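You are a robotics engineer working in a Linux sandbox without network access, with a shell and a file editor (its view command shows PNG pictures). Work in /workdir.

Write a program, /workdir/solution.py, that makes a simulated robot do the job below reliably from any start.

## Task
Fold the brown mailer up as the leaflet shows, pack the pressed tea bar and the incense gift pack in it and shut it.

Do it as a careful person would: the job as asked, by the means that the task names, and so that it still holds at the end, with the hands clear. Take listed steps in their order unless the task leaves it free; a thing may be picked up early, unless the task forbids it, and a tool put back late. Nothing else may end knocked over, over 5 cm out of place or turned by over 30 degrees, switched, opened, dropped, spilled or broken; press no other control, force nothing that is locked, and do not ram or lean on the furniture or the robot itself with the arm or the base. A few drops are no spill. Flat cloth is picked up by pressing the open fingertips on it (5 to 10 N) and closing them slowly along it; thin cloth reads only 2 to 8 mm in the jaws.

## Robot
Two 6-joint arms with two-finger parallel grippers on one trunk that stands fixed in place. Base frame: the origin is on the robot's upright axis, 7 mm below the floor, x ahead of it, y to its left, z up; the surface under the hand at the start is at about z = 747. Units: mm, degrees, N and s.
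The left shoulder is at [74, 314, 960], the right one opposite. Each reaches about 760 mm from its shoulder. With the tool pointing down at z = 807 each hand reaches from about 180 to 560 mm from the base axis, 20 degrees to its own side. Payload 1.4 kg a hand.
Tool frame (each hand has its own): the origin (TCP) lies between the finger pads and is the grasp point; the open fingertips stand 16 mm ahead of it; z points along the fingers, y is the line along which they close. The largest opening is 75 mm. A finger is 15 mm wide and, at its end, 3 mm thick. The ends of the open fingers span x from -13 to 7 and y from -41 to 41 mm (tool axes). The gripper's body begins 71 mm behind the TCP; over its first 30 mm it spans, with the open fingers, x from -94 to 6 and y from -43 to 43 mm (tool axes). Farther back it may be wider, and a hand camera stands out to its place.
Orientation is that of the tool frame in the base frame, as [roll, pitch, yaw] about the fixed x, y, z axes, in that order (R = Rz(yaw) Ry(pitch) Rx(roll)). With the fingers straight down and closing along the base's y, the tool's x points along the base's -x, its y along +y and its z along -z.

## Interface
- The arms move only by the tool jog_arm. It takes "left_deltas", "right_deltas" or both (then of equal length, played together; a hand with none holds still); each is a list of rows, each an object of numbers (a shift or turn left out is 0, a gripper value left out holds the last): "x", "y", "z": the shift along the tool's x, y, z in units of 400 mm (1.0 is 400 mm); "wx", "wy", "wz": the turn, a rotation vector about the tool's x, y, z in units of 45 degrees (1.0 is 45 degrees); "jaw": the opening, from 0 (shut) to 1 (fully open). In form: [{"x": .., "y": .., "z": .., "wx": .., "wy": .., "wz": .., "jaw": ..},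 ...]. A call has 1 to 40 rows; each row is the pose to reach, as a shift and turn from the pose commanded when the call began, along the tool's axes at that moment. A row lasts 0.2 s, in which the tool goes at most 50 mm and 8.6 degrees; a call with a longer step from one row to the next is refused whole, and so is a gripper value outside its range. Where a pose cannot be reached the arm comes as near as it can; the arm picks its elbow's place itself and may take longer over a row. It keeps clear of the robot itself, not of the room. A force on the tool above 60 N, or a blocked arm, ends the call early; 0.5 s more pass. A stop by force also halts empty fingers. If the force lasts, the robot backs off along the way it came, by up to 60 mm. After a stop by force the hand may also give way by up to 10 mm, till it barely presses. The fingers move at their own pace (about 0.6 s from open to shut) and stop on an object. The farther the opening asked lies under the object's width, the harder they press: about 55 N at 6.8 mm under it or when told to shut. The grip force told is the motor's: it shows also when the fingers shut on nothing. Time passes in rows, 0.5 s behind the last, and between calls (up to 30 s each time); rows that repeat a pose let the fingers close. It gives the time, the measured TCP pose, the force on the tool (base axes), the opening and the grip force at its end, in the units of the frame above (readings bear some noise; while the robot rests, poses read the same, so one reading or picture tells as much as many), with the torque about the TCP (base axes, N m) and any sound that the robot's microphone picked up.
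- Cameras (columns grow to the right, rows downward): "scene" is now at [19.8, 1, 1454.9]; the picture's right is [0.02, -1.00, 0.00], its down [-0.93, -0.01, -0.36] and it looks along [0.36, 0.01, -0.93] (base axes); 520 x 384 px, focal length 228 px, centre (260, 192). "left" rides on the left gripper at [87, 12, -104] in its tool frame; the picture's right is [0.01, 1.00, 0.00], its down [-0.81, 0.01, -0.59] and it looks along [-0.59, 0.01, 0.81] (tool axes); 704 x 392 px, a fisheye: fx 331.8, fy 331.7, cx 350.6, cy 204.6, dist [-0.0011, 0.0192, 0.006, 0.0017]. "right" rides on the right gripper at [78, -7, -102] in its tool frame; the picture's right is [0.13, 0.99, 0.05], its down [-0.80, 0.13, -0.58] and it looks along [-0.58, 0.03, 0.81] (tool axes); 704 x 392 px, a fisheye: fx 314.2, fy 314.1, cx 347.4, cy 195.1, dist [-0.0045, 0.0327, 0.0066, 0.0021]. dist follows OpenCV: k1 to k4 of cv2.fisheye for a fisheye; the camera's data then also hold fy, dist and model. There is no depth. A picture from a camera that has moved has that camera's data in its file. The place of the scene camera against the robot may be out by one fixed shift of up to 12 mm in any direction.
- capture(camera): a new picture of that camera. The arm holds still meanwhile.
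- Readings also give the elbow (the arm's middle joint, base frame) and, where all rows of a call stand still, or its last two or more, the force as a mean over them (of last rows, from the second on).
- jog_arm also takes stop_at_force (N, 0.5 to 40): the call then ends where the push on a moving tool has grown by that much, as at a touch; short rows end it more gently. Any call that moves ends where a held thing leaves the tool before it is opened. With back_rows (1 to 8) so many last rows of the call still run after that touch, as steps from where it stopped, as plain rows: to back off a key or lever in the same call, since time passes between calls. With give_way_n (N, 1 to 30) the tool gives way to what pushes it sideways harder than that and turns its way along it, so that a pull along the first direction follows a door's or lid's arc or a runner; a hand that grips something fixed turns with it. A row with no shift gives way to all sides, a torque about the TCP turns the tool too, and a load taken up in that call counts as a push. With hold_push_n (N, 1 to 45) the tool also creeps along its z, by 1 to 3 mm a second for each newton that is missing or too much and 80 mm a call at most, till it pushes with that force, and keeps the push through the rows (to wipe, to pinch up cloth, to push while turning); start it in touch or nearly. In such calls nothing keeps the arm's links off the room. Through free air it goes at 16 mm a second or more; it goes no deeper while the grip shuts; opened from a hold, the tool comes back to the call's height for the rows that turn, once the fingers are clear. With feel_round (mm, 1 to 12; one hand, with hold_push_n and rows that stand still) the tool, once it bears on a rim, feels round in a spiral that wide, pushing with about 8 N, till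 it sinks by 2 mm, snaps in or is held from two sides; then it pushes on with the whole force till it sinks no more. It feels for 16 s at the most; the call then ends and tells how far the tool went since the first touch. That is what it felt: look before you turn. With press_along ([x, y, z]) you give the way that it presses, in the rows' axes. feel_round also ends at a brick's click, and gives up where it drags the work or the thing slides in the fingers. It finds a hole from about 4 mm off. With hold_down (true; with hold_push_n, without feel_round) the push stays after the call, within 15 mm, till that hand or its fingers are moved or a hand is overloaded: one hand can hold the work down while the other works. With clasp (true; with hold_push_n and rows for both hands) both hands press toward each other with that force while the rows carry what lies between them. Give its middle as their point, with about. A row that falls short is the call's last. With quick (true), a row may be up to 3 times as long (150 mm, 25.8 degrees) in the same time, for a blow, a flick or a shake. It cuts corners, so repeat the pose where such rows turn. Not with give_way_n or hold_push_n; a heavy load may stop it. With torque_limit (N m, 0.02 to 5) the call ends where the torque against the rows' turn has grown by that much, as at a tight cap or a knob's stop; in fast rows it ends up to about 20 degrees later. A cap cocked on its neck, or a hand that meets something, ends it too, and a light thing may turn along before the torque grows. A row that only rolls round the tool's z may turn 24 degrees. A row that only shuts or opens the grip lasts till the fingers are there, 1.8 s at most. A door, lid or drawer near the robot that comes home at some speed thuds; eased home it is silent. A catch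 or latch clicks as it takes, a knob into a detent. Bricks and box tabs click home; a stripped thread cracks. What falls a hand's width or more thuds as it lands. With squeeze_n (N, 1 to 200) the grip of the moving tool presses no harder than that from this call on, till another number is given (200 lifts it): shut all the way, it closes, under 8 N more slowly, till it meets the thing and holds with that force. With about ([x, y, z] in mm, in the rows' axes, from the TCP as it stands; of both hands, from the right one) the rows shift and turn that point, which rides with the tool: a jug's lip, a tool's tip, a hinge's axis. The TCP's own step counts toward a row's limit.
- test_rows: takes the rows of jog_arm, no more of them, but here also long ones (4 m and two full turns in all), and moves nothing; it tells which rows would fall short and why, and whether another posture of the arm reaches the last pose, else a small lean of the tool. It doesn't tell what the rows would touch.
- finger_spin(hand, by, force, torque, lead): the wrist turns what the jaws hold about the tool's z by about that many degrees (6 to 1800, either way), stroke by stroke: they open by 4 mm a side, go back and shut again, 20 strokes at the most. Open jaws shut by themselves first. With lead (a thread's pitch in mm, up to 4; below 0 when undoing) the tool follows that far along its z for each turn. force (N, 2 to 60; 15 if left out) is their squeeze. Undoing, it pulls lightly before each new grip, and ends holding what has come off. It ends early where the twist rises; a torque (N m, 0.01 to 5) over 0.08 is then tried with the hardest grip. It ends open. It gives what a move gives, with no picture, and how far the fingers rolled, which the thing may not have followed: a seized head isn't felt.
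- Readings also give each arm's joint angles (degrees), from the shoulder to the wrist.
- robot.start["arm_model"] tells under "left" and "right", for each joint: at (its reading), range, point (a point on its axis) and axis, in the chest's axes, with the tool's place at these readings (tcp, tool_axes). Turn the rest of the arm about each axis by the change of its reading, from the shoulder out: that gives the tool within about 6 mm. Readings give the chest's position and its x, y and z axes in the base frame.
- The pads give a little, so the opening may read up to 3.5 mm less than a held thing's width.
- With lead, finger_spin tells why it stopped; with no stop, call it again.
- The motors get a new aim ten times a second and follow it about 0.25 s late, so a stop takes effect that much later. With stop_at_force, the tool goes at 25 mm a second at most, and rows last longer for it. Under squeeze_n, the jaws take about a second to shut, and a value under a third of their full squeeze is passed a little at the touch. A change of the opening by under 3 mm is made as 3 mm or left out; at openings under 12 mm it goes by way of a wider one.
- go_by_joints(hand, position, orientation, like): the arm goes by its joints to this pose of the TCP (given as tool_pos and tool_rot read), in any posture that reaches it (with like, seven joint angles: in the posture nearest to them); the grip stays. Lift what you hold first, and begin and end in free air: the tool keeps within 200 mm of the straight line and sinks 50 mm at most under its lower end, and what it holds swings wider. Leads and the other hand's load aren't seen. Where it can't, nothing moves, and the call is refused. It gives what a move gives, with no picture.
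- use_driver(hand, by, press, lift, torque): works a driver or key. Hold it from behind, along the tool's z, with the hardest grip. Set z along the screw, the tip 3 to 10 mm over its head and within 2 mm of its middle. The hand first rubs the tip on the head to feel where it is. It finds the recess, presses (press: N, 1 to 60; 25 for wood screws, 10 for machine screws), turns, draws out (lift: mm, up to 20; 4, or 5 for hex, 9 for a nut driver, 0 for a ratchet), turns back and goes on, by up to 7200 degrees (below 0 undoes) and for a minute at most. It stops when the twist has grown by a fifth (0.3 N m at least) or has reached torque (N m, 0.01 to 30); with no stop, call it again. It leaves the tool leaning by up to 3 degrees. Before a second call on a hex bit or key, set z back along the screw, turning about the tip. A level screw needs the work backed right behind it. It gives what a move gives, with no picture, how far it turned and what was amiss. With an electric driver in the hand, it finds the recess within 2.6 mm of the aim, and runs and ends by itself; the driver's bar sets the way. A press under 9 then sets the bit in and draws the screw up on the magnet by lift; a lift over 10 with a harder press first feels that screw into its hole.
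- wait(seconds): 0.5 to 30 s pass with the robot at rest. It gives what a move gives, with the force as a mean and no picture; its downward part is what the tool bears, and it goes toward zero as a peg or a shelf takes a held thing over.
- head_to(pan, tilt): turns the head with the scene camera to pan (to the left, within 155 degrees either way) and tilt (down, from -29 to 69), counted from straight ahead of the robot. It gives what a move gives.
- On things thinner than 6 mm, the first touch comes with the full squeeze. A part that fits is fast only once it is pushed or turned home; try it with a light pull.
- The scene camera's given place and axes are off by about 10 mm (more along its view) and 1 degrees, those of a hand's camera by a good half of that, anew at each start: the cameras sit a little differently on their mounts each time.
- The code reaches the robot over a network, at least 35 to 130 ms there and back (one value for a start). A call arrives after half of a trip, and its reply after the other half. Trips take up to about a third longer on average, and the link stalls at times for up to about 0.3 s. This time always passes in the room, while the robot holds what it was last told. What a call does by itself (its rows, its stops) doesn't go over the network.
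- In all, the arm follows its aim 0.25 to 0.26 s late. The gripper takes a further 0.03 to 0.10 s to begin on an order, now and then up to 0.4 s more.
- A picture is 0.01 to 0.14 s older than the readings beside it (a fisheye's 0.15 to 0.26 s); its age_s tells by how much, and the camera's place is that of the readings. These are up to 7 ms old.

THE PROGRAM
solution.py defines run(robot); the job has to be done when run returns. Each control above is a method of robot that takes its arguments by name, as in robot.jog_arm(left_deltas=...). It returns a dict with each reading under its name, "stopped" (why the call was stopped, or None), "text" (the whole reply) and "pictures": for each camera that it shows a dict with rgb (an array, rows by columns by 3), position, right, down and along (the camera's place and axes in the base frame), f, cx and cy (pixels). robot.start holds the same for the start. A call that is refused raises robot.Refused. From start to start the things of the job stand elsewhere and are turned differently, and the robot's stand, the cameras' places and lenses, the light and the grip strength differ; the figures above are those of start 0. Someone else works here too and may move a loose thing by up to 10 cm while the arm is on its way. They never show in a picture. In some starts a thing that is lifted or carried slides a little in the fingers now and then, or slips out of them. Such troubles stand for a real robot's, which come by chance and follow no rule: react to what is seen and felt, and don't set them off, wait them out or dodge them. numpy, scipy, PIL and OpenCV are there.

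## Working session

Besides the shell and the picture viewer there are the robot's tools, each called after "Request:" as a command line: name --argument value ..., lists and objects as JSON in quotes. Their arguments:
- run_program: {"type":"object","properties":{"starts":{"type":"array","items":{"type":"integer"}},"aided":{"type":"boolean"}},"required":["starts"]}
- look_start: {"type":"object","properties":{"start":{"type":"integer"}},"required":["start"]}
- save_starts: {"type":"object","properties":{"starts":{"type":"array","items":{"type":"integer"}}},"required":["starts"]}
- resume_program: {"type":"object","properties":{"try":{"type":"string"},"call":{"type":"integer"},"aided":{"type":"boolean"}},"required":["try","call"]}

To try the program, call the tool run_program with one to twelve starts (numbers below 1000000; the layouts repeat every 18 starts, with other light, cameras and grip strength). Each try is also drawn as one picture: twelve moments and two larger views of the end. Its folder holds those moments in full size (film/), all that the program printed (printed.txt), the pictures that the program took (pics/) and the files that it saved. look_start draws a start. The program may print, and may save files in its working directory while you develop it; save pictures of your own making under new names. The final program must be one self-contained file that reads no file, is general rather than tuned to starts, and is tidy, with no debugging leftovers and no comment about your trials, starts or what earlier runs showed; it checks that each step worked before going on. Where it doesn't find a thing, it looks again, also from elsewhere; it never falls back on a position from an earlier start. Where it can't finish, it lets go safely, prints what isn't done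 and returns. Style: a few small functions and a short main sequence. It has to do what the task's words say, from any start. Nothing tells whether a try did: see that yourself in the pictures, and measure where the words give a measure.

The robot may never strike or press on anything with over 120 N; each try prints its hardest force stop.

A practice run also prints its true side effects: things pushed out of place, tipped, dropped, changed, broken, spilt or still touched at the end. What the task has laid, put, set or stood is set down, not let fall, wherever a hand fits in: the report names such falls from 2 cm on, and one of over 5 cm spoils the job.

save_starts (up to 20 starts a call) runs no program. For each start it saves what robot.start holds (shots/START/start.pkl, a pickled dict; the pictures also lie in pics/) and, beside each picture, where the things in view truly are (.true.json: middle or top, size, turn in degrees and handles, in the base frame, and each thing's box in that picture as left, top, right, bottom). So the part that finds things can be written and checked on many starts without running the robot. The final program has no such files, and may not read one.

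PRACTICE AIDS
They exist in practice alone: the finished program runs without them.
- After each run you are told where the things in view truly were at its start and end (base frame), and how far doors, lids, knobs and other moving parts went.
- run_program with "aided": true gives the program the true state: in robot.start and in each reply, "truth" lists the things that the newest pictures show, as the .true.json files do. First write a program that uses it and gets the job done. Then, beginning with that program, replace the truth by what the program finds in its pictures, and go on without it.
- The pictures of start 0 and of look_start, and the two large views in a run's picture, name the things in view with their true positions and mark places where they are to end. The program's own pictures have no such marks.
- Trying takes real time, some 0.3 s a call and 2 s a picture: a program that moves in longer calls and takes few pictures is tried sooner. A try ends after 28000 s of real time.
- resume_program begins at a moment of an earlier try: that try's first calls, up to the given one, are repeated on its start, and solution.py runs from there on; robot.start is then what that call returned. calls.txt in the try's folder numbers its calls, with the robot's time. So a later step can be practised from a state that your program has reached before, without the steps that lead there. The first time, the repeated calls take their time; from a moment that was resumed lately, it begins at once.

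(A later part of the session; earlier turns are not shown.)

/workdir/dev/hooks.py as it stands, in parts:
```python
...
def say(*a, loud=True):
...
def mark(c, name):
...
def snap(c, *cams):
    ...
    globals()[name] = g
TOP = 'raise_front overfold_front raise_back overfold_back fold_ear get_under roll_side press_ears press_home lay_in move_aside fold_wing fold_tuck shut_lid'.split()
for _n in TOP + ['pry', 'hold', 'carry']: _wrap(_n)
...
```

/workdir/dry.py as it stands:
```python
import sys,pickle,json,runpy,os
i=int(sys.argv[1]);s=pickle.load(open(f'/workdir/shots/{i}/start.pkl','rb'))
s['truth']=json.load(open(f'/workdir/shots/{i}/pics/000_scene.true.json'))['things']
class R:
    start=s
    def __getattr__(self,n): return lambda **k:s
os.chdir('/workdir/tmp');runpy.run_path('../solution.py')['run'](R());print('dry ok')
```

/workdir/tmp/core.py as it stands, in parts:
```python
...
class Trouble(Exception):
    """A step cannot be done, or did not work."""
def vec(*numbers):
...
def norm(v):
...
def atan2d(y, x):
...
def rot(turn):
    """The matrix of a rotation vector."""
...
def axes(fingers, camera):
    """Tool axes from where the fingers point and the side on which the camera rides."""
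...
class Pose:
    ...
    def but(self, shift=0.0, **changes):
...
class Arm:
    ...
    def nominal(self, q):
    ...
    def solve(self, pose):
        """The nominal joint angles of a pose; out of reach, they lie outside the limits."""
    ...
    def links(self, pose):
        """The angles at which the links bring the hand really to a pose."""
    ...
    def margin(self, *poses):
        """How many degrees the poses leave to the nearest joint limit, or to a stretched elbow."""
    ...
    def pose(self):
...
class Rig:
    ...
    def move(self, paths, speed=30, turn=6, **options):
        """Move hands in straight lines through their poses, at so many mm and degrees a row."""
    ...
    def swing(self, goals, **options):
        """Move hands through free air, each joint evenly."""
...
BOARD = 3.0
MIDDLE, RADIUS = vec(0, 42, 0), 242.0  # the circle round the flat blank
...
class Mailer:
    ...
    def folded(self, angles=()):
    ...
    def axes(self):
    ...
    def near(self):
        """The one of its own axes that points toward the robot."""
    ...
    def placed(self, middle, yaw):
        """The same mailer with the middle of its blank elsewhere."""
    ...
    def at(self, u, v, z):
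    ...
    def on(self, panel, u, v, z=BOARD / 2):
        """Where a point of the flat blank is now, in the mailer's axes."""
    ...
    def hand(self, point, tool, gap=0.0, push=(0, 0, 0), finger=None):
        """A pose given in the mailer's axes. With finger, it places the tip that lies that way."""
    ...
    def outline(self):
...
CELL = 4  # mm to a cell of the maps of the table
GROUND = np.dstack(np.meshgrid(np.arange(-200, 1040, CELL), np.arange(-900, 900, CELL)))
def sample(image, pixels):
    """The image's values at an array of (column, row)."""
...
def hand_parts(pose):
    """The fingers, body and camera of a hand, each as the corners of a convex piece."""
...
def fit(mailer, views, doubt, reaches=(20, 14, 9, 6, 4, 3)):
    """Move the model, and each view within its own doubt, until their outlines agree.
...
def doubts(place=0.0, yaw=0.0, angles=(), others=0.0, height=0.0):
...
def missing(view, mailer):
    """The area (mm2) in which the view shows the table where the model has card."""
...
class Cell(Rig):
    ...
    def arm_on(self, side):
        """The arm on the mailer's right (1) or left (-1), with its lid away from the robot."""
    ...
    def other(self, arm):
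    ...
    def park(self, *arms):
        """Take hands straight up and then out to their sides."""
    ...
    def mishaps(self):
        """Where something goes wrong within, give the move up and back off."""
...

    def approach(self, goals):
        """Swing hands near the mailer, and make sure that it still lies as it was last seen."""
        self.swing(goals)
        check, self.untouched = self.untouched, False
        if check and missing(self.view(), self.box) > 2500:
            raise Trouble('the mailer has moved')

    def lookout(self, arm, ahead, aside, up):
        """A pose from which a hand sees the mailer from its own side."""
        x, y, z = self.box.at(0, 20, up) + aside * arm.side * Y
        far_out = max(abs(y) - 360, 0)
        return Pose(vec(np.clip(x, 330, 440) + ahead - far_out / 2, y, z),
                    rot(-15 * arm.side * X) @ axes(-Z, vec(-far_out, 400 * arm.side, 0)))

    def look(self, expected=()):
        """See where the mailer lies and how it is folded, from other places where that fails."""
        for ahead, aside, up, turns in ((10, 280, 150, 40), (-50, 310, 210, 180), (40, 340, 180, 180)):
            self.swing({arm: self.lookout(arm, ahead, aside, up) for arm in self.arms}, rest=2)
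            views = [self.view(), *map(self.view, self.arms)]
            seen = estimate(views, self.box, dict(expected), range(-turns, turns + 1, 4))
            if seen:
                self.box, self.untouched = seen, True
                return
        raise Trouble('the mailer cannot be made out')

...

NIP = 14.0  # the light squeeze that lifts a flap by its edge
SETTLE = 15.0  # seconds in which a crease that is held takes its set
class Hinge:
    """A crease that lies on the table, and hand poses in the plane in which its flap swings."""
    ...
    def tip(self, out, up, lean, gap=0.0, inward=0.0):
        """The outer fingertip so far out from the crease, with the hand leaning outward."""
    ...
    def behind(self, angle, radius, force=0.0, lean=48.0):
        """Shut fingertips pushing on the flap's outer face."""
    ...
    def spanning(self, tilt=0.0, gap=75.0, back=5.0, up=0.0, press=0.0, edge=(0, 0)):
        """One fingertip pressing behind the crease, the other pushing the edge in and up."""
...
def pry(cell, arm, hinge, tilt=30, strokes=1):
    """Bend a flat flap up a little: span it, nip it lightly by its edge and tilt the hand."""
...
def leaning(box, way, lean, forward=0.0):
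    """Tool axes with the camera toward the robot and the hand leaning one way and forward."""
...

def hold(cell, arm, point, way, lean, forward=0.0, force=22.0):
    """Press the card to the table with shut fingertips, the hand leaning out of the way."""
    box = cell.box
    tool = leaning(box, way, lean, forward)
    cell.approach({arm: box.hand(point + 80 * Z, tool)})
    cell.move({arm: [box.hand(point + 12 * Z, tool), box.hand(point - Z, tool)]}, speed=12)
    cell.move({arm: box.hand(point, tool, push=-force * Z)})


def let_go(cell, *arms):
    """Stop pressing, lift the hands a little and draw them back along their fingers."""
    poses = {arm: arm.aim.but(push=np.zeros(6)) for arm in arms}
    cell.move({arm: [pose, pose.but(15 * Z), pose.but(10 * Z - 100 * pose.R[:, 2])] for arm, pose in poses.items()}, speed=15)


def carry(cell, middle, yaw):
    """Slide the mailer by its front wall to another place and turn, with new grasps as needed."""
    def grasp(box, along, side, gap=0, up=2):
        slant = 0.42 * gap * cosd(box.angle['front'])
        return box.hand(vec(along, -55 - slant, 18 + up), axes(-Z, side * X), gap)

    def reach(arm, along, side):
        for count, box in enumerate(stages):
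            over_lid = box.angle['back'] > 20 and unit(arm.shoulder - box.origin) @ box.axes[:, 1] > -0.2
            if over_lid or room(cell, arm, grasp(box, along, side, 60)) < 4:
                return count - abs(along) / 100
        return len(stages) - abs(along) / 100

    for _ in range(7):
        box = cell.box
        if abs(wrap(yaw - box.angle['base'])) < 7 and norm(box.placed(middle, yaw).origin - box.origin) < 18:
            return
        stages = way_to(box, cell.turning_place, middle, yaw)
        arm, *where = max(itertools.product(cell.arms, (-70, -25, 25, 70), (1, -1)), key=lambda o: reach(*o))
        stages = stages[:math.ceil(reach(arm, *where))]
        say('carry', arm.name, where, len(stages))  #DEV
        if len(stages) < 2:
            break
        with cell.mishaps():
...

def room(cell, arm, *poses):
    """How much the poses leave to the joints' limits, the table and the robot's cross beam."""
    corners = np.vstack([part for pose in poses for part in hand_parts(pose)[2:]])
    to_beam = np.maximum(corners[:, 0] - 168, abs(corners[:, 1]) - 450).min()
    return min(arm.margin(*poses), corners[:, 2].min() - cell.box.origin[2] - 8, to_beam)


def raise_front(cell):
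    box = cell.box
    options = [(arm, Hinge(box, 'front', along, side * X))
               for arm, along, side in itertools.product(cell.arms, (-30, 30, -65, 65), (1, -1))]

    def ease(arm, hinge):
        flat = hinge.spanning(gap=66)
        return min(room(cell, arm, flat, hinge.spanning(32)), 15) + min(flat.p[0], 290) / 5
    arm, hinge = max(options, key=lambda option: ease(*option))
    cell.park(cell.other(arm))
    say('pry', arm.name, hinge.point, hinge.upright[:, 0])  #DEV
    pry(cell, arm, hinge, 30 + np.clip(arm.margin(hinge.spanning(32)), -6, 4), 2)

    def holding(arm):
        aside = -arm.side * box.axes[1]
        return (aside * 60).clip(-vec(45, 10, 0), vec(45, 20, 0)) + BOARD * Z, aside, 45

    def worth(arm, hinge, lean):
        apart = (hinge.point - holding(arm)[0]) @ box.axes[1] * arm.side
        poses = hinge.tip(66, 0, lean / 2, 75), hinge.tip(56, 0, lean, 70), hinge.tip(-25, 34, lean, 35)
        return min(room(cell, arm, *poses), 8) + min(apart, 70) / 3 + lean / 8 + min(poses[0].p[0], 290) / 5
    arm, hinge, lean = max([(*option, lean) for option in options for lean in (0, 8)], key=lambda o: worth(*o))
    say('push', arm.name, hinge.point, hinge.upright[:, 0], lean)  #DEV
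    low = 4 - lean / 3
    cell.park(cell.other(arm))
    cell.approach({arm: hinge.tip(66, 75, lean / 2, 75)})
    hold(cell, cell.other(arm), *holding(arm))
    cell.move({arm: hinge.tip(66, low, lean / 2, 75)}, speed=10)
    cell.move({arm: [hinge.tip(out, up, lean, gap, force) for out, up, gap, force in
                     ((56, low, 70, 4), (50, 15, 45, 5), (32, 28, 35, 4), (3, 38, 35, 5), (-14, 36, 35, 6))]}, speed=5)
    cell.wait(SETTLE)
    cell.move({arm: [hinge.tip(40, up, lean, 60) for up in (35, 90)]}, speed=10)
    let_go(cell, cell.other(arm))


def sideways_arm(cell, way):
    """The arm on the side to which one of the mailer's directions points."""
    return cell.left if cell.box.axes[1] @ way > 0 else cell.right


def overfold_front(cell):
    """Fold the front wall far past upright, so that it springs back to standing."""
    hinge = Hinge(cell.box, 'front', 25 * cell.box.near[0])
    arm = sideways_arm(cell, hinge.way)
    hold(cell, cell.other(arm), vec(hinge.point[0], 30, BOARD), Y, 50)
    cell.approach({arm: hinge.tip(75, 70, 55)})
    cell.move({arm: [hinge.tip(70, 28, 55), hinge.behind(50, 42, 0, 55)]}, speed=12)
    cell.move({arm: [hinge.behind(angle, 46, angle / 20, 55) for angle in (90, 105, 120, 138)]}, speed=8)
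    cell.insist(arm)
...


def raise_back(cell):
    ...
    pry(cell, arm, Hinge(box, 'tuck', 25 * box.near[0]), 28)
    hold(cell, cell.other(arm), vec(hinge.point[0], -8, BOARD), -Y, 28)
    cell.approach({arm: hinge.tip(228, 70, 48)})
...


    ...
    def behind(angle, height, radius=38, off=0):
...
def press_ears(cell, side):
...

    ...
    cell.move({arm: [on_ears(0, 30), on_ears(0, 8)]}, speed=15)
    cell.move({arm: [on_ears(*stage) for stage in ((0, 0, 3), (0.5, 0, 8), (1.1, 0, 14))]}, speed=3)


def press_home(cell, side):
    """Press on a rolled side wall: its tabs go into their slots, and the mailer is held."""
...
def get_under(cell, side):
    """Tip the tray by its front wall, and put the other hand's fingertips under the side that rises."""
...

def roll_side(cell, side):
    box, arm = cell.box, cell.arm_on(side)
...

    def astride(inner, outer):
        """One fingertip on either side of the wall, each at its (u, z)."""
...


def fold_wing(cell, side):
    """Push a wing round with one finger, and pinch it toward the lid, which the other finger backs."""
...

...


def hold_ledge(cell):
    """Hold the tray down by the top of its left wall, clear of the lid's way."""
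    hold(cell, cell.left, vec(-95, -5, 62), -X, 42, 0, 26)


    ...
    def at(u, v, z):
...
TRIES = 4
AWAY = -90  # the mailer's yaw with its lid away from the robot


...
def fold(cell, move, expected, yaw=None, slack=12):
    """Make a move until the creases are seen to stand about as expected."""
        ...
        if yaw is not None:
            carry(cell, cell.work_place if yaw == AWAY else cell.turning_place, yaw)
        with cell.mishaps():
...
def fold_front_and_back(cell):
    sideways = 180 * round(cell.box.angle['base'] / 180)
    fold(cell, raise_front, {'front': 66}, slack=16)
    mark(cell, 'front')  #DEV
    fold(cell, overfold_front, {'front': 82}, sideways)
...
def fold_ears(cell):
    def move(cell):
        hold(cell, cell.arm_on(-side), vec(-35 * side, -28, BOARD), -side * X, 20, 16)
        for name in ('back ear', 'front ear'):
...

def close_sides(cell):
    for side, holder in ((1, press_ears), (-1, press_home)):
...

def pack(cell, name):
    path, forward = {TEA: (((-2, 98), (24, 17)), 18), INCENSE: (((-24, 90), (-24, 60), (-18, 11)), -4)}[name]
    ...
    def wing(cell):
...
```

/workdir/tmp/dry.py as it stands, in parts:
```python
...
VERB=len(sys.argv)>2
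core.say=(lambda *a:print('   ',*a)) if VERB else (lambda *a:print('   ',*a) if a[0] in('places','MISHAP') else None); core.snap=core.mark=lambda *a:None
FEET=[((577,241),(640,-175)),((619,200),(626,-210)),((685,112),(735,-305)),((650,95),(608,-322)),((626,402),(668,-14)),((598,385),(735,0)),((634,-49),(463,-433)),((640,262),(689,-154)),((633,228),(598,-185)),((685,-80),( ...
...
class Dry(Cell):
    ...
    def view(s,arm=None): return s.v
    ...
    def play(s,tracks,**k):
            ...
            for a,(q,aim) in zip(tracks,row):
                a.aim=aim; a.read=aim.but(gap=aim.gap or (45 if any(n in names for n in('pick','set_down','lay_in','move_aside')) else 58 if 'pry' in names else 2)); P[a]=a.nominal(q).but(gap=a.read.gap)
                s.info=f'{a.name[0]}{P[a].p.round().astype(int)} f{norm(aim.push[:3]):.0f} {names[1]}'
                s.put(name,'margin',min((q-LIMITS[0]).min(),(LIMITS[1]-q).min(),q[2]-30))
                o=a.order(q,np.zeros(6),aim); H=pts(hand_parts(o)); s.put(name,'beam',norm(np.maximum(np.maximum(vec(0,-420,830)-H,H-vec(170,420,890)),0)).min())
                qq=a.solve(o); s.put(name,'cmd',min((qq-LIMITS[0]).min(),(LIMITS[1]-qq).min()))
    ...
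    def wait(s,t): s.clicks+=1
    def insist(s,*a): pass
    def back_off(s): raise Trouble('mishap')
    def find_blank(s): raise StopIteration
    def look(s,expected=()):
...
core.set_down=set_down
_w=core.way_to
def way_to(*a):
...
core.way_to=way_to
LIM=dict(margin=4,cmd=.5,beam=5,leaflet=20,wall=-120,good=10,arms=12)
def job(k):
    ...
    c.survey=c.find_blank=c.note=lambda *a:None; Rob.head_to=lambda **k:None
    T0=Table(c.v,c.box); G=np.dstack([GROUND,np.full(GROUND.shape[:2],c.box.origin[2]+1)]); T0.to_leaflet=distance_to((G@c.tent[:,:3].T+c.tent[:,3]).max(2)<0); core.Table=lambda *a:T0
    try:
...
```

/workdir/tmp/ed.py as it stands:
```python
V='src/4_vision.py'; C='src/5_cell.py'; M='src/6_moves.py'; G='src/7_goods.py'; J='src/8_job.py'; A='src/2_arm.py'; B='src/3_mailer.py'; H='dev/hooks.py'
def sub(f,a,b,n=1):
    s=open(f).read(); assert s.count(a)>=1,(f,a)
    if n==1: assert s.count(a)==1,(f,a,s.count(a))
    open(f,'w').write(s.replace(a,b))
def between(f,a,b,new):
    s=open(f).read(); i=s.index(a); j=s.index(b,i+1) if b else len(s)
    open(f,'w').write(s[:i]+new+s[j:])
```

```bash
cd /workdir
python3 - <<'E'
import sys; sys.path.insert(0,'tmp')
from ed import *
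between(C,"    def approach(self","    def lookout(",'''    def aside(self, arm, pose):
        """The same pose out at the arm's own side of the mailer, where it can turn freely."""
        _, y, z = pose.p - self.box.origin
        return pose.but(vec(0, 200 * arm.side - y, max(80 - z, 0))) if arm.side * y < 160 else pose

    def withdraw(self, arms):
        poses = {arm: self.aside(arm, arm.aim) for arm in arms}
        if any(pose is not arm.aim for arm, pose in poses.items()):
            self.move(poses)

    def approach(self, goals):
        """Bring hands in from their sides, and make sure that the mailer still lies as last seen."""
        self.withdraw(goals)
        self.swing({arm: self.aside(arm, goal) for arm, goal in goals.items()})
        if any(goal is not arm.aim for arm, goal in goals.items()):
            self.move(goals)
        check, self.untouched = self.untouched, False
        if check and missing(self.view(), self.box) > 2500:
            raise Trouble('the mailer has moved')

    def glance(self, arm, folds):
        """Follow a small shift of the mailer, from where the hands are."""
        box = self.box.folded(folds)
        count, _ = fit(box, [self.view(), self.view(arm)], doubts(8, 2, others=3))
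        say('  glance', count, box.origin - self.box.origin, box.angle['base'], box.angle['front'], box.angle['back'])  #DEV
        if count > 120:
            self.box = box

''')
sub(C,'''from other places where that fails."""
''','''from other places where that fails."""
        self.withdraw(self.arms)
''')
between(M,"def hold(","def let_go",'''def hold(cell, arm, point, tool, force=22.0):
    """Press the card to the table with shut fingertips."""
    box = cell.box
    cell.approach({arm: box.hand(point + 80 * Z, tool)})
    cell.move({arm: [box.hand(point + 12 * Z, tool), box.hand(point - Z, tool)]}, speed=12)
    cell.move({arm: box.hand(point, tool, push=-force * Z)})


''')
sub(M,"vec(hinge.point[0], 30, BOARD), Y, 50)","vec(hinge.point[0], 30, BOARD), leaning(cell.box, Y, 50))")
sub(M,"BOARD), -Y, 28)","BOARD), leaning(box, -Y, 28))")
sub(M,"vec(-95, -5, 62), -X, 42, 0, 26)","vec(-95, -5, 62), leaning(cell.box, -X, 42), 26)")
sub(J,"BOARD), -side * X, 20, 16)","BOARD), leaning(cell.box, -side * X, 20, 12))")
sub(J,"vec(-35 * side, -28, BOARD)","vec(-35 * side, -24, BOARD)")
between(M,"def room(","def sideways_arm",'''def room(cell, arm, *poses):
    """How much the poses leave to the joints' limits, the table and the robot's cross beam."""
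    corners = np.vstack([part for pose in poses for part in hand_parts(pose)[2:]])
    least = min(arm.margin(*poses), corners[:, 2].min() - cell.box.origin[2] - 8)
    corners = np.vstack([part for pose in poses for part in hand_parts(arm.nominal(arm.links(pose)))[2:]])
    return min(least, np.maximum(corners[:, 0] - 180, abs(corners[:, 1]) - 450).min())


def front_options(cell, box):
    """The ways to work on the flat front wall, each with the room that it leaves."""
    for arm, along, side in itertools.product(cell.arms, (-30, 30, -75, 75), (1, -1)):
        hinge = Hinge(box, 'front', along, side * X)
        yield room(cell, arm, hinge.spanning(gap=60, back=0), hinge.spanning(28)), arm, hinge


def shove(cell):
    """Push the flat blank by the edge of a side flap, so that its front wall comes within reach."""
    box = cell.box

    def pushing(point, way, distance, up=0.0, force=0.0):
        return box.hand(point + distance * way + up * Z, axes(-Z, camera), push=force * (0.5 * way - Z))

    def worth(point, way, distance):
        lever = np.cross(Z, point - 30 * Y) / 130
        shift = np.linalg.solve(np.eye(3) + np.outer(lever, lever), distance * way)
        after = box.placed(box.at(*MIDDLE + shift), box.angle['base'] + math.degrees(lever @ shift / 130))
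        free = sample(cell.table.to_leaflet, (after.outline()[:, :2] - GROUND[0, 0]) / CELL)
        return min(max(each[0] for each in front_options(cell, after)), 18) - np.mean(free < 6) * 300 - distance / 30
    edges = [edge for side in (1, -1) for end in (1, -1) for edge in
             ((vec(190 * side, 51 * end, 0), -end * Y), (vec(224 * side, 30 * end, 0), -side * X))]
    point, way, distance = max([(*edge, distance) for edge in edges for distance in (35, 65, 95)
                                if 245 < box.at(*edge[0] - 15 * edge[1])[0] < 500], key=lambda o: worth(*o))
    arm = cell.left if box.at(*point)[1] > 0 else cell.right
    camera = box.axes.T @ vec(-0.3, arm.side, 0)
    say('shove', arm.name, point, way, distance, worth(point, way, distance))  #DEV
    cell.park(cell.other(arm))
    cell.approach({arm: pushing(point, way, -18, 60)})
    cell.move({arm: [pushing(point, way, *stage) for stage in
                     ((-18, 0), (-15, 0, 5), (distance - 5, 0, 5), (distance - 8, 2), (distance - 8, 80))]}, speed=8)


def raise_front(cell):
    """Pry the front wall up, and push it upright while the other hand holds the base."""
    box = cell.box
    options = list(front_options(cell, box))
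    _, arm, hinge = max(options, key=lambda option: min(option[0], 20))
    say('pry', arm.name, hinge.point, hinge.upright[:, 0], _)  #DEV
    cell.park(cell.other(arm))
    if box.angle['front'] < 22:
        pry(cell, arm, hinge, 30 + np.clip(arm.margin(hinge.spanning(32)), -6, 4), 2)

    def holding(arm, hinge):
        if box.near[1] < -0.5:
            return vec(45 * arm.side, 20, BOARD), leaning(box, arm.side * X, 45)
        point = vec(0.8 * hinge.point[0], 35, BOARD)
        tools = [rot(-40 * X) @ axes(-Z, side * X) for side in (1, -1)]
        return point, max(tools, key=lambda tool: room(cell, cell.other(arm), box.hand(point, tool)))

    def worth(arm, hinge, lean):
        poses = hinge.tip(66, 0, lean / 2, 75), hinge.tip(56, 0, lean, 70), hinge.tip(-20, 40, lean, 35)
        holder = box.hand(*holding(arm, hinge))
        apart = arm.side * (poses[2].p - holder.p + 100 * holder.R[:, 2])[1]
        return min(room(cell, arm, *poses), room(cell, cell.other(arm), holder), 8) + min(apart, 140) / 6 + lean / 8
    arm, hinge, lean = max([(*option[1:], lean) for option in options for lean in (0, 8)], key=lambda o: worth(*o))
    say('push', arm.name, hinge.point, hinge.upright[:, 0], lean)  #DEV
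    low = 4 - lean / 3
    cell.park(cell.other(arm))
    cell.approach({arm: hinge.tip(66, 75, lean / 2, 75)})
    hold(cell, cell.other(arm), *holding(arm, hinge), 26)
    cell.move({arm: hinge.tip(66, low, lean / 2, 75)}, speed=10)
    cell.move({arm: [hinge.tip(out, up, lean, gap, force) for out, up, gap, force in
                     ((52, low, 66, 4), (44, 14, 45, 4.5), (28, 24, 35, 4), (3, 33, 35, 4.5), (-10, 36, 35, 5.5))]}, speed=5)
    cell.wait(SETTLE)
    cell.move({arm: [hinge.tip(45, up, lean / 2, 60) for up in (35, 90)]}, speed=10)
    let_go(cell, cell.other(arm))


''')
sub(J,"""    sideways = 180 * round(cell.box.angle['base'] / 180)
    fold(cell, raise_front, {'front': 66}, slack=16)
""","""    def reach_and_raise(cell):
        for _ in range(TRIES):
            if max(option[0] for option in front_options(cell, cell.box)) > 7:
                break
            shove(cell)
            cell.look()
        raise_front(cell)
    sideways = 180 * round(cell.box.angle['base'] / 180)
    fold(cell, reach_and_raise, {'front': 62}, slack=16)
""")
sub(M,"norm(box.placed(middle, yaw).origin - box.origin) < 18:","norm(box.placed(middle, yaw).origin - box.origin) < near:")
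sub(M,"def carry(cell, middle, yaw):","def carry(cell, yaw):")
sub(M,"to another place and turn, with","to its place for work at this yaw, with")
sub(M,"    for _ in range(7):\n","    middle, near = (cell.work_place, 20) if yaw == AWAY else (cell.turning_place, 32)\n    for _ in range(7):\n")
sub(J,"carry(cell, cell.work_place if yaw == AWAY else cell.turning_place, yaw)","carry(cell, yaw)")
sub(J,"AWAY = -90  # the mailer's yaw with its lid away from the robot\n","")
sub(M,"NIP = 14.0","AWAY = -90  # the mailer's yaw with its lid away from the robot\nNIP = 14.0")
sub(M,"((0, 0, 3), (0.5, 0, 8), (1.1, 0, 14))","((0, 0, 3), (0.35, 0, 8), (0.7, 0, 14))")
between(M,"def roll_side","def fold_wing",'''def astride(box, side, inner, outer):
    """One fingertip on either side of a side wall, each at its (u, z)."""
    out, down = np.subtract(outer, inner) * (1, -1)
    return box.hand(vec(side * inner[0], -8, inner[1]), leaning(box, side * X, atan2d(down, out), 30),
                    math.hypot(out, down), finger=-side * X)


def raise_side(cell, side):
    """Push a side flap upright from behind."""
    box, arm = cell.box, cell.arm_on(side)
    hinge = Hinge(box, ('outer', side), -10, forward=15)
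    if box.angle['top', side] + box.angle['inner', side] > 50:
        cell.move({arm: [astride(box, side, (u - 48, 95), (u, 40)) for u in (230, 160, 120)]}, speed=12)
    else:
        cell.move({arm: [hinge.behind(*stage) for stage in
                         ((15, 108, 0, 52), (35, 102, 1, 60), (55, 95, 1, 60), (80, 95, 2, 48))]}, speed=12)
        cell.move({arm: astride(box, side, (88, 100), (112, 75))}, speed=6)


def roll_side(cell, side):
    """Roll the upright flap in over the ears, and pinch its two walls together.

    The hand rocks as it pinches: that lifts the tabs over the floor and lets them down at the slots.
    """
    box, arm = cell.box, cell.arm_on(side)

    def pinching(lean, z):
        return box.hand(vec(side * 93, -8, z), leaning(box, side * X, lean, 30))
    for stage in (((66, 88), (114, 45)), ((56, 68), (102, 40)), ((56, 46), (101, 32)),
                  ((62, 28), (101, 24)), ((72, 19), (101, 19)), ((76, 17), (101, 17))):
        cell.move({arm: astride(box, side, *stage)}, speed=6)
    for _ in range(3):
        cell.move({arm: pinching(12, 22)}, speed=2, turn=2, rest=3)
        cell.move({arm: pinching(0, 20)}, turn=3)
        if arm.read.gap < 10.5:
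            break
    snap(cell, 's')  #DEV
    rolled = 6.5 < arm.read.gap < 12
    cell.wait(5)
    cell.move({arm: pinching(0, 13).but(gap=13)}, rest=5)
    cell.move({arm: [pinching(0, 16).but(gap=40), *(astride(box, side, (u, 115), (u + 40, 115)) for u in (75, 160))]},
              speed=10)
    if not rolled:
        raise Trouble('the side wall is not rolled in')


''')
between(J,"def close_sides","def pack(",'''def close_side(cell, side, first):
    """Raise a side flap, roll it in and press it home, while the other hand holds the other side."""
    box, arm, holder = cell.box, cell.arm_on(side), cell.arm_on(-side)
    if box.on(('inner', side), side * 221, 0)[2] < 15 and box.angle['outer', side] < 20:
        get_under(cell, side)
    else:
        cell.approach({arm: Hinge(box, ('outer', side), -10, forward=15).tip(150, 12, 48)})
    (press_ears if first else press_home)(cell, -side)
    cell.glance(arm, {'front': 87, 'back': 84})
    if box.angle['outer', side] < 82:
        raise_side(cell, side)
    if first:
        cell.move({holder: holder.aim.but(-Z, gap=26)}, speed=2)
    if box.angle['outer', side] < 82:
        roll_side(cell, side)
    press_home(cell, side)
    let_go(cell, arm, holder)


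def close_sides(cell):
    for side in (1, -1):
        for _ in range(TRIES):
            carry(cell, AWAY)
            clicks = cell.clicks
            with cell.mishaps():
                close_side(cell, side, side == 1)
            cell.look(dict.fromkeys([('outer', side), ('top', side), ('inner', side), 'front', 'back'], 90))
            if cell.clicks > clicks and cell.box.angle['outer', side] > 82:
                break
        else:
            raise Trouble('the tabs of a side wall do not go into their slots')
        mark(cell, 'side%d' % side)  #DEV


''')
sub(H,"TOP = 'raise_front ","TOP = 'raise_side raise_front ")
sub('tmp/dry.py',"    def insist(s,*a): pass","    def insist(s,*a): pass\n    def glance(s,*a): pass")
sub('tmp/dry.py',"else 58 if 'pry' in names else 2","else 58 if 'pry' in names else 9")
sub('tmp/dry.py',"H-vec(170,420,890)","H-vec(178,420,890)")
sub('tmp/dry.py',"beam=5","beam=1")
sub('tmp/dry.py',"margin=4,cmd=.5","margin=0,cmd=.2")
sub('tmp/dry.py',"T0.to_leaflet=","T0.to_edge=T0.to_edge+200*(k in(8,16)); T0.to_leaflet=")
sub('tmp/dry.py',"('places','MISHAP')","('places','MISHAP','shove','pry','push')")
sub('tmp/dry.py',"_w=core.way_to","_sh=core.shove\ndef shove(cell):\n    _sh(cell); cell.box.origin[0]+=25*np.sign(380-cell.box.at(0,-80,0)[0])\ncore.shove=shove\n_w=core.way_to")
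E
./mk full && (python3 tmp/dry.py "range(9)" > tmp/d1.txt & python3 tmp/dry.py "range(9,18)" > tmp/d2.txt; wait; cat tmp/d1.txt tmp/d2.txt | sed 's/  */ /g' | tr '\n' ';' | sed 's/LAYOUT/\n/g')
```

```text
 0; places [352. -16.] [430. 0.]; pry left [ 75. -54. 1.5] [-1. 0. 0.] 10.68237316614298; push left [-30. -54. 1.5] [-1. 0. 0.] 0; reach_and_raise/raise_front/pry beam:0(l[244 -13 747] f20 move); blank leaflet:-1(r[ 356 -217 897] f0 swing); carry/look/look/withdraw margin:-8(r[ 342 -250 830] f0 move) cmd:-0(r[ 342 -223 830] f0 move); carry/look/look margin:-4(r[ 345 -256 836] f0 swing) cmd:0(r[ 345 -256 836] f0 swing);
 1; places [360. 0.] [438. 0.]; pry right [-30. -54. 1.5] [-1. 0. 0.] 30.01483623379731; push right [-75. -54. 1.5] [-1. 0. 0.] 8; blank leaflet:-2(r[ 411 -299 891] f0 swing);
 2; places [384. 0.] [438. 0.]; pry right [ 75. -54. 1.5] [1. 0. 0.] 31.94343576457294; push left [ 30. -54. 1.5] [1. 0. 0.] 8;
 3; places [376. 0.] [438. 0.]; shove right [224. 30. 0.] [-1. -0. -0.] 35 16.833333333333332; pry right [-75. -54. 1.5] [1. 0. 0.] 31.6193436225426; push left [-75. -54. 1.5] [-1. 0. 0.] 8; look/look beam:0(r[ 308 -333 825] f0 swing); reach_and_raise/raise_front/let_go beam:0(r[ 313 -233 815] f0 move); blank leaflet:17(r[ 332 -414 891] f0 swing); carry margin:-3(r[337 104 815] f0 move);
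 4; places [384. 0.] [438. 0.]; pry left [-30. -54. 1.5] [-1. 0. 0.] 34.21507107945436; push right [ 30. -54. 1.5] [-1. 0. 0.] 8;
 5; places [384. 0.] [438. 0.]; pry left [ 75. -54. 1.5] [1. 0. 0.] 25.094935311108017; push left [ 75. -54. 1.5] [1. 0. 0.] 8;
 6; places [372. 4.] [426. 24.]; pry left [ 75. -54. 1.5] [1. 0. 0.] 8.089897715038255; push left [ 75. -54. 1.5] [1. 0. 0.] 0; look/look beam:0(r[ 305 -244 832] f0 swing); reach_and_raise/raise_front/hold beam:0(r[361 7 745] f21 move); reach_and_raise/raise_front/let_go margin:-1(r[301 -14 832] f0 move) beam:0(r[361 7 745] f21 move) cmd:0(r[301 -14 832] f0 move); blank leaflet:20(r[ 405 -325 892] f0 swing); raise_back leaflet:17(r[ 347 -232 746] f0 move); fold_ear leaflet:20(r[ 478 -156 795] f0 swing); wing/fold_wing leaflet:6(r[ 469 -142 845] f0 swing);
 7; places [384. 0.] [438. 0.]; pry left [-30. -54. 1.5] [-1. 0. 0.] 25.06542344036086; push left [-75. -54. 1.5] [-1. 0. 0.] 8;
 8; places [352. 4.] [438. 0.]; pry right [-75. -54. 1.5] [1. 0. 0.] 39.33631328346878; push left [-75. -54. 1.5] [1. 0. 0.] 8;
 9; places [384. 0.] [438. 0.]; pry right [ 30. -54. 1.5] [1. 0. 0.] 25.270921014875277; push left [ 75. -54. 1.5] [1. 0. 0.] 8;
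 10; places [384. 0.] [438. 0.]; pry right [ 30. -54. 1.5] [1. 0. 0.] 35.318440242799284; push left [ 30. -54. 1.5] [1. 0. 0.] 8;
 11; places [420. 4.] [438. 0.]; pry left [-75. -54. 1.5] [-1. 0. 0.] 22.534627712154958; push left [-75. -54. 1.5] [-1. 0. 0.] 8; move_aside/pick margin:-3(r[ 575 -377 836] f0 move);
 12; places [372. -4.] [438. 0.]; pry right [-30. -54. 1.5] [-1. 0. 0.] 47.5572544936697; push right [-75. -54. 1.5] [-1. 0. 0.] 8;
 13; places [384. 8.] [438. 0.]; pry left [-75. -54. 1.5] [1. 0. 0.] 18.150219403818895; push left [-30. -54. 1.5] [1. 0. 0.] 8; TROUBLE fold up the front and back walls the left hand cannot reach [320. 188. 825.]; blank leaflet:2(r[ 450 -222 892] f0 swing); carry/look/look/withdraw margin:-10(l[320 188 825] f0 move) cmd:0(l[320 159 825] f0 move);
 14; places [384. 0.] [438. 0.]; pry right [-30. -54. 1.5] [1. 0. 0.] 42.31361827151352; push left [ 30. -54. 1.5] [1. 0. 0.] 8; carry margin:-2(l[ 337 -101 818] f0 move);
 15; places [360. -4.] [438. 0.]; shove right [190. -51. 0.] [0. 1. 0.] 65 15.833333333333334; pry right [ 75. -54. 1.5] [1. 0. 0.] 18.930497685757786; push left [-30. -54. 1.5] [-1. 0. 0.] 8; TROUBLE fold up the front and back walls the right hand cannot reach [ 328. -241. 830.]; reach_and_raise/raise_front/pry beam:0(r[ 255 -109 748] f25 move); blank leaflet:14(r[ 366 -310 897] f0 swing); carry/look/look/withdraw margin:-13(r[ 328 -241 830] f0 move) cmd:-0(r[ 328 -189 830] f0 move);
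 16; places [384. 0.] [438. 0.]; pry right [ 75. -54. 1.5] [-1. 0. 0.] 17.015304282934196; push right [ 30. -54. 1.5] [1. 0. 0.] 8; TROUBLE fold up the front and back walls the right hand cannot reach [ 320. -180. 825.]; carry/look/look/withdraw margin:-8(r[ 320 -180 825] f0 move) cmd:-0(r[ 320 -151 825] f0 move);
 17; places [384. 0.] [438. 0.]; pry left [-30. -54. 1.5] [-1. 0. 0.] 23.105611344700847; push left [-30. -54. 1.5] [-1. 0. 0.] 8;
```

```bash
cd /workdir && ls && wc -l src/* && cat mk
```

```text
a
dev
dry.py
m.py
mk
o
pics
runs
shots
solution.py
src
start0
tmp
  100 src/1_math.py
  232 src/2_arm.py
  149 src/3_mailer.py
  353 src/4_vision.py
  219 src/5_cell.py
  454 src/6_moves.py
   98 src/7_goods.py
  169 src/8_job.py
 1774 total
#!/usr/bin/env python3
# mk final | mk EXP [RUNDIR STATE]
import sys,glob,base64,zlib,pickle,os
os.chdir('/workdir')
s=''.join(open(f).read() for f in sorted(glob.glob('src/*.py')))
open('tmp/core.py','w').write(s)
if sys.argv[1]=='final': s=''.join(l for l in s.splitlines(True) if '#DEV' not in l)
else:
    st=None
    if len(sys.argv)>2:
        d=glob.glob('runs/%s*'%sys.argv[2])[0];b=open(f'{d}/state_{sys.argv[3]}.pkl','rb').read();st=base64.b64encode(zlib.compress(b));print('resume',d[5:],pickle.loads(b)['n'])
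    s+=open('dev/hooks.py').read()+f'STATE = {st}\n'+open(f'dev/{sys.argv[1]}.py').read()
compile(s,'solution.py','exec');open('solution.py','w').write(s)
```

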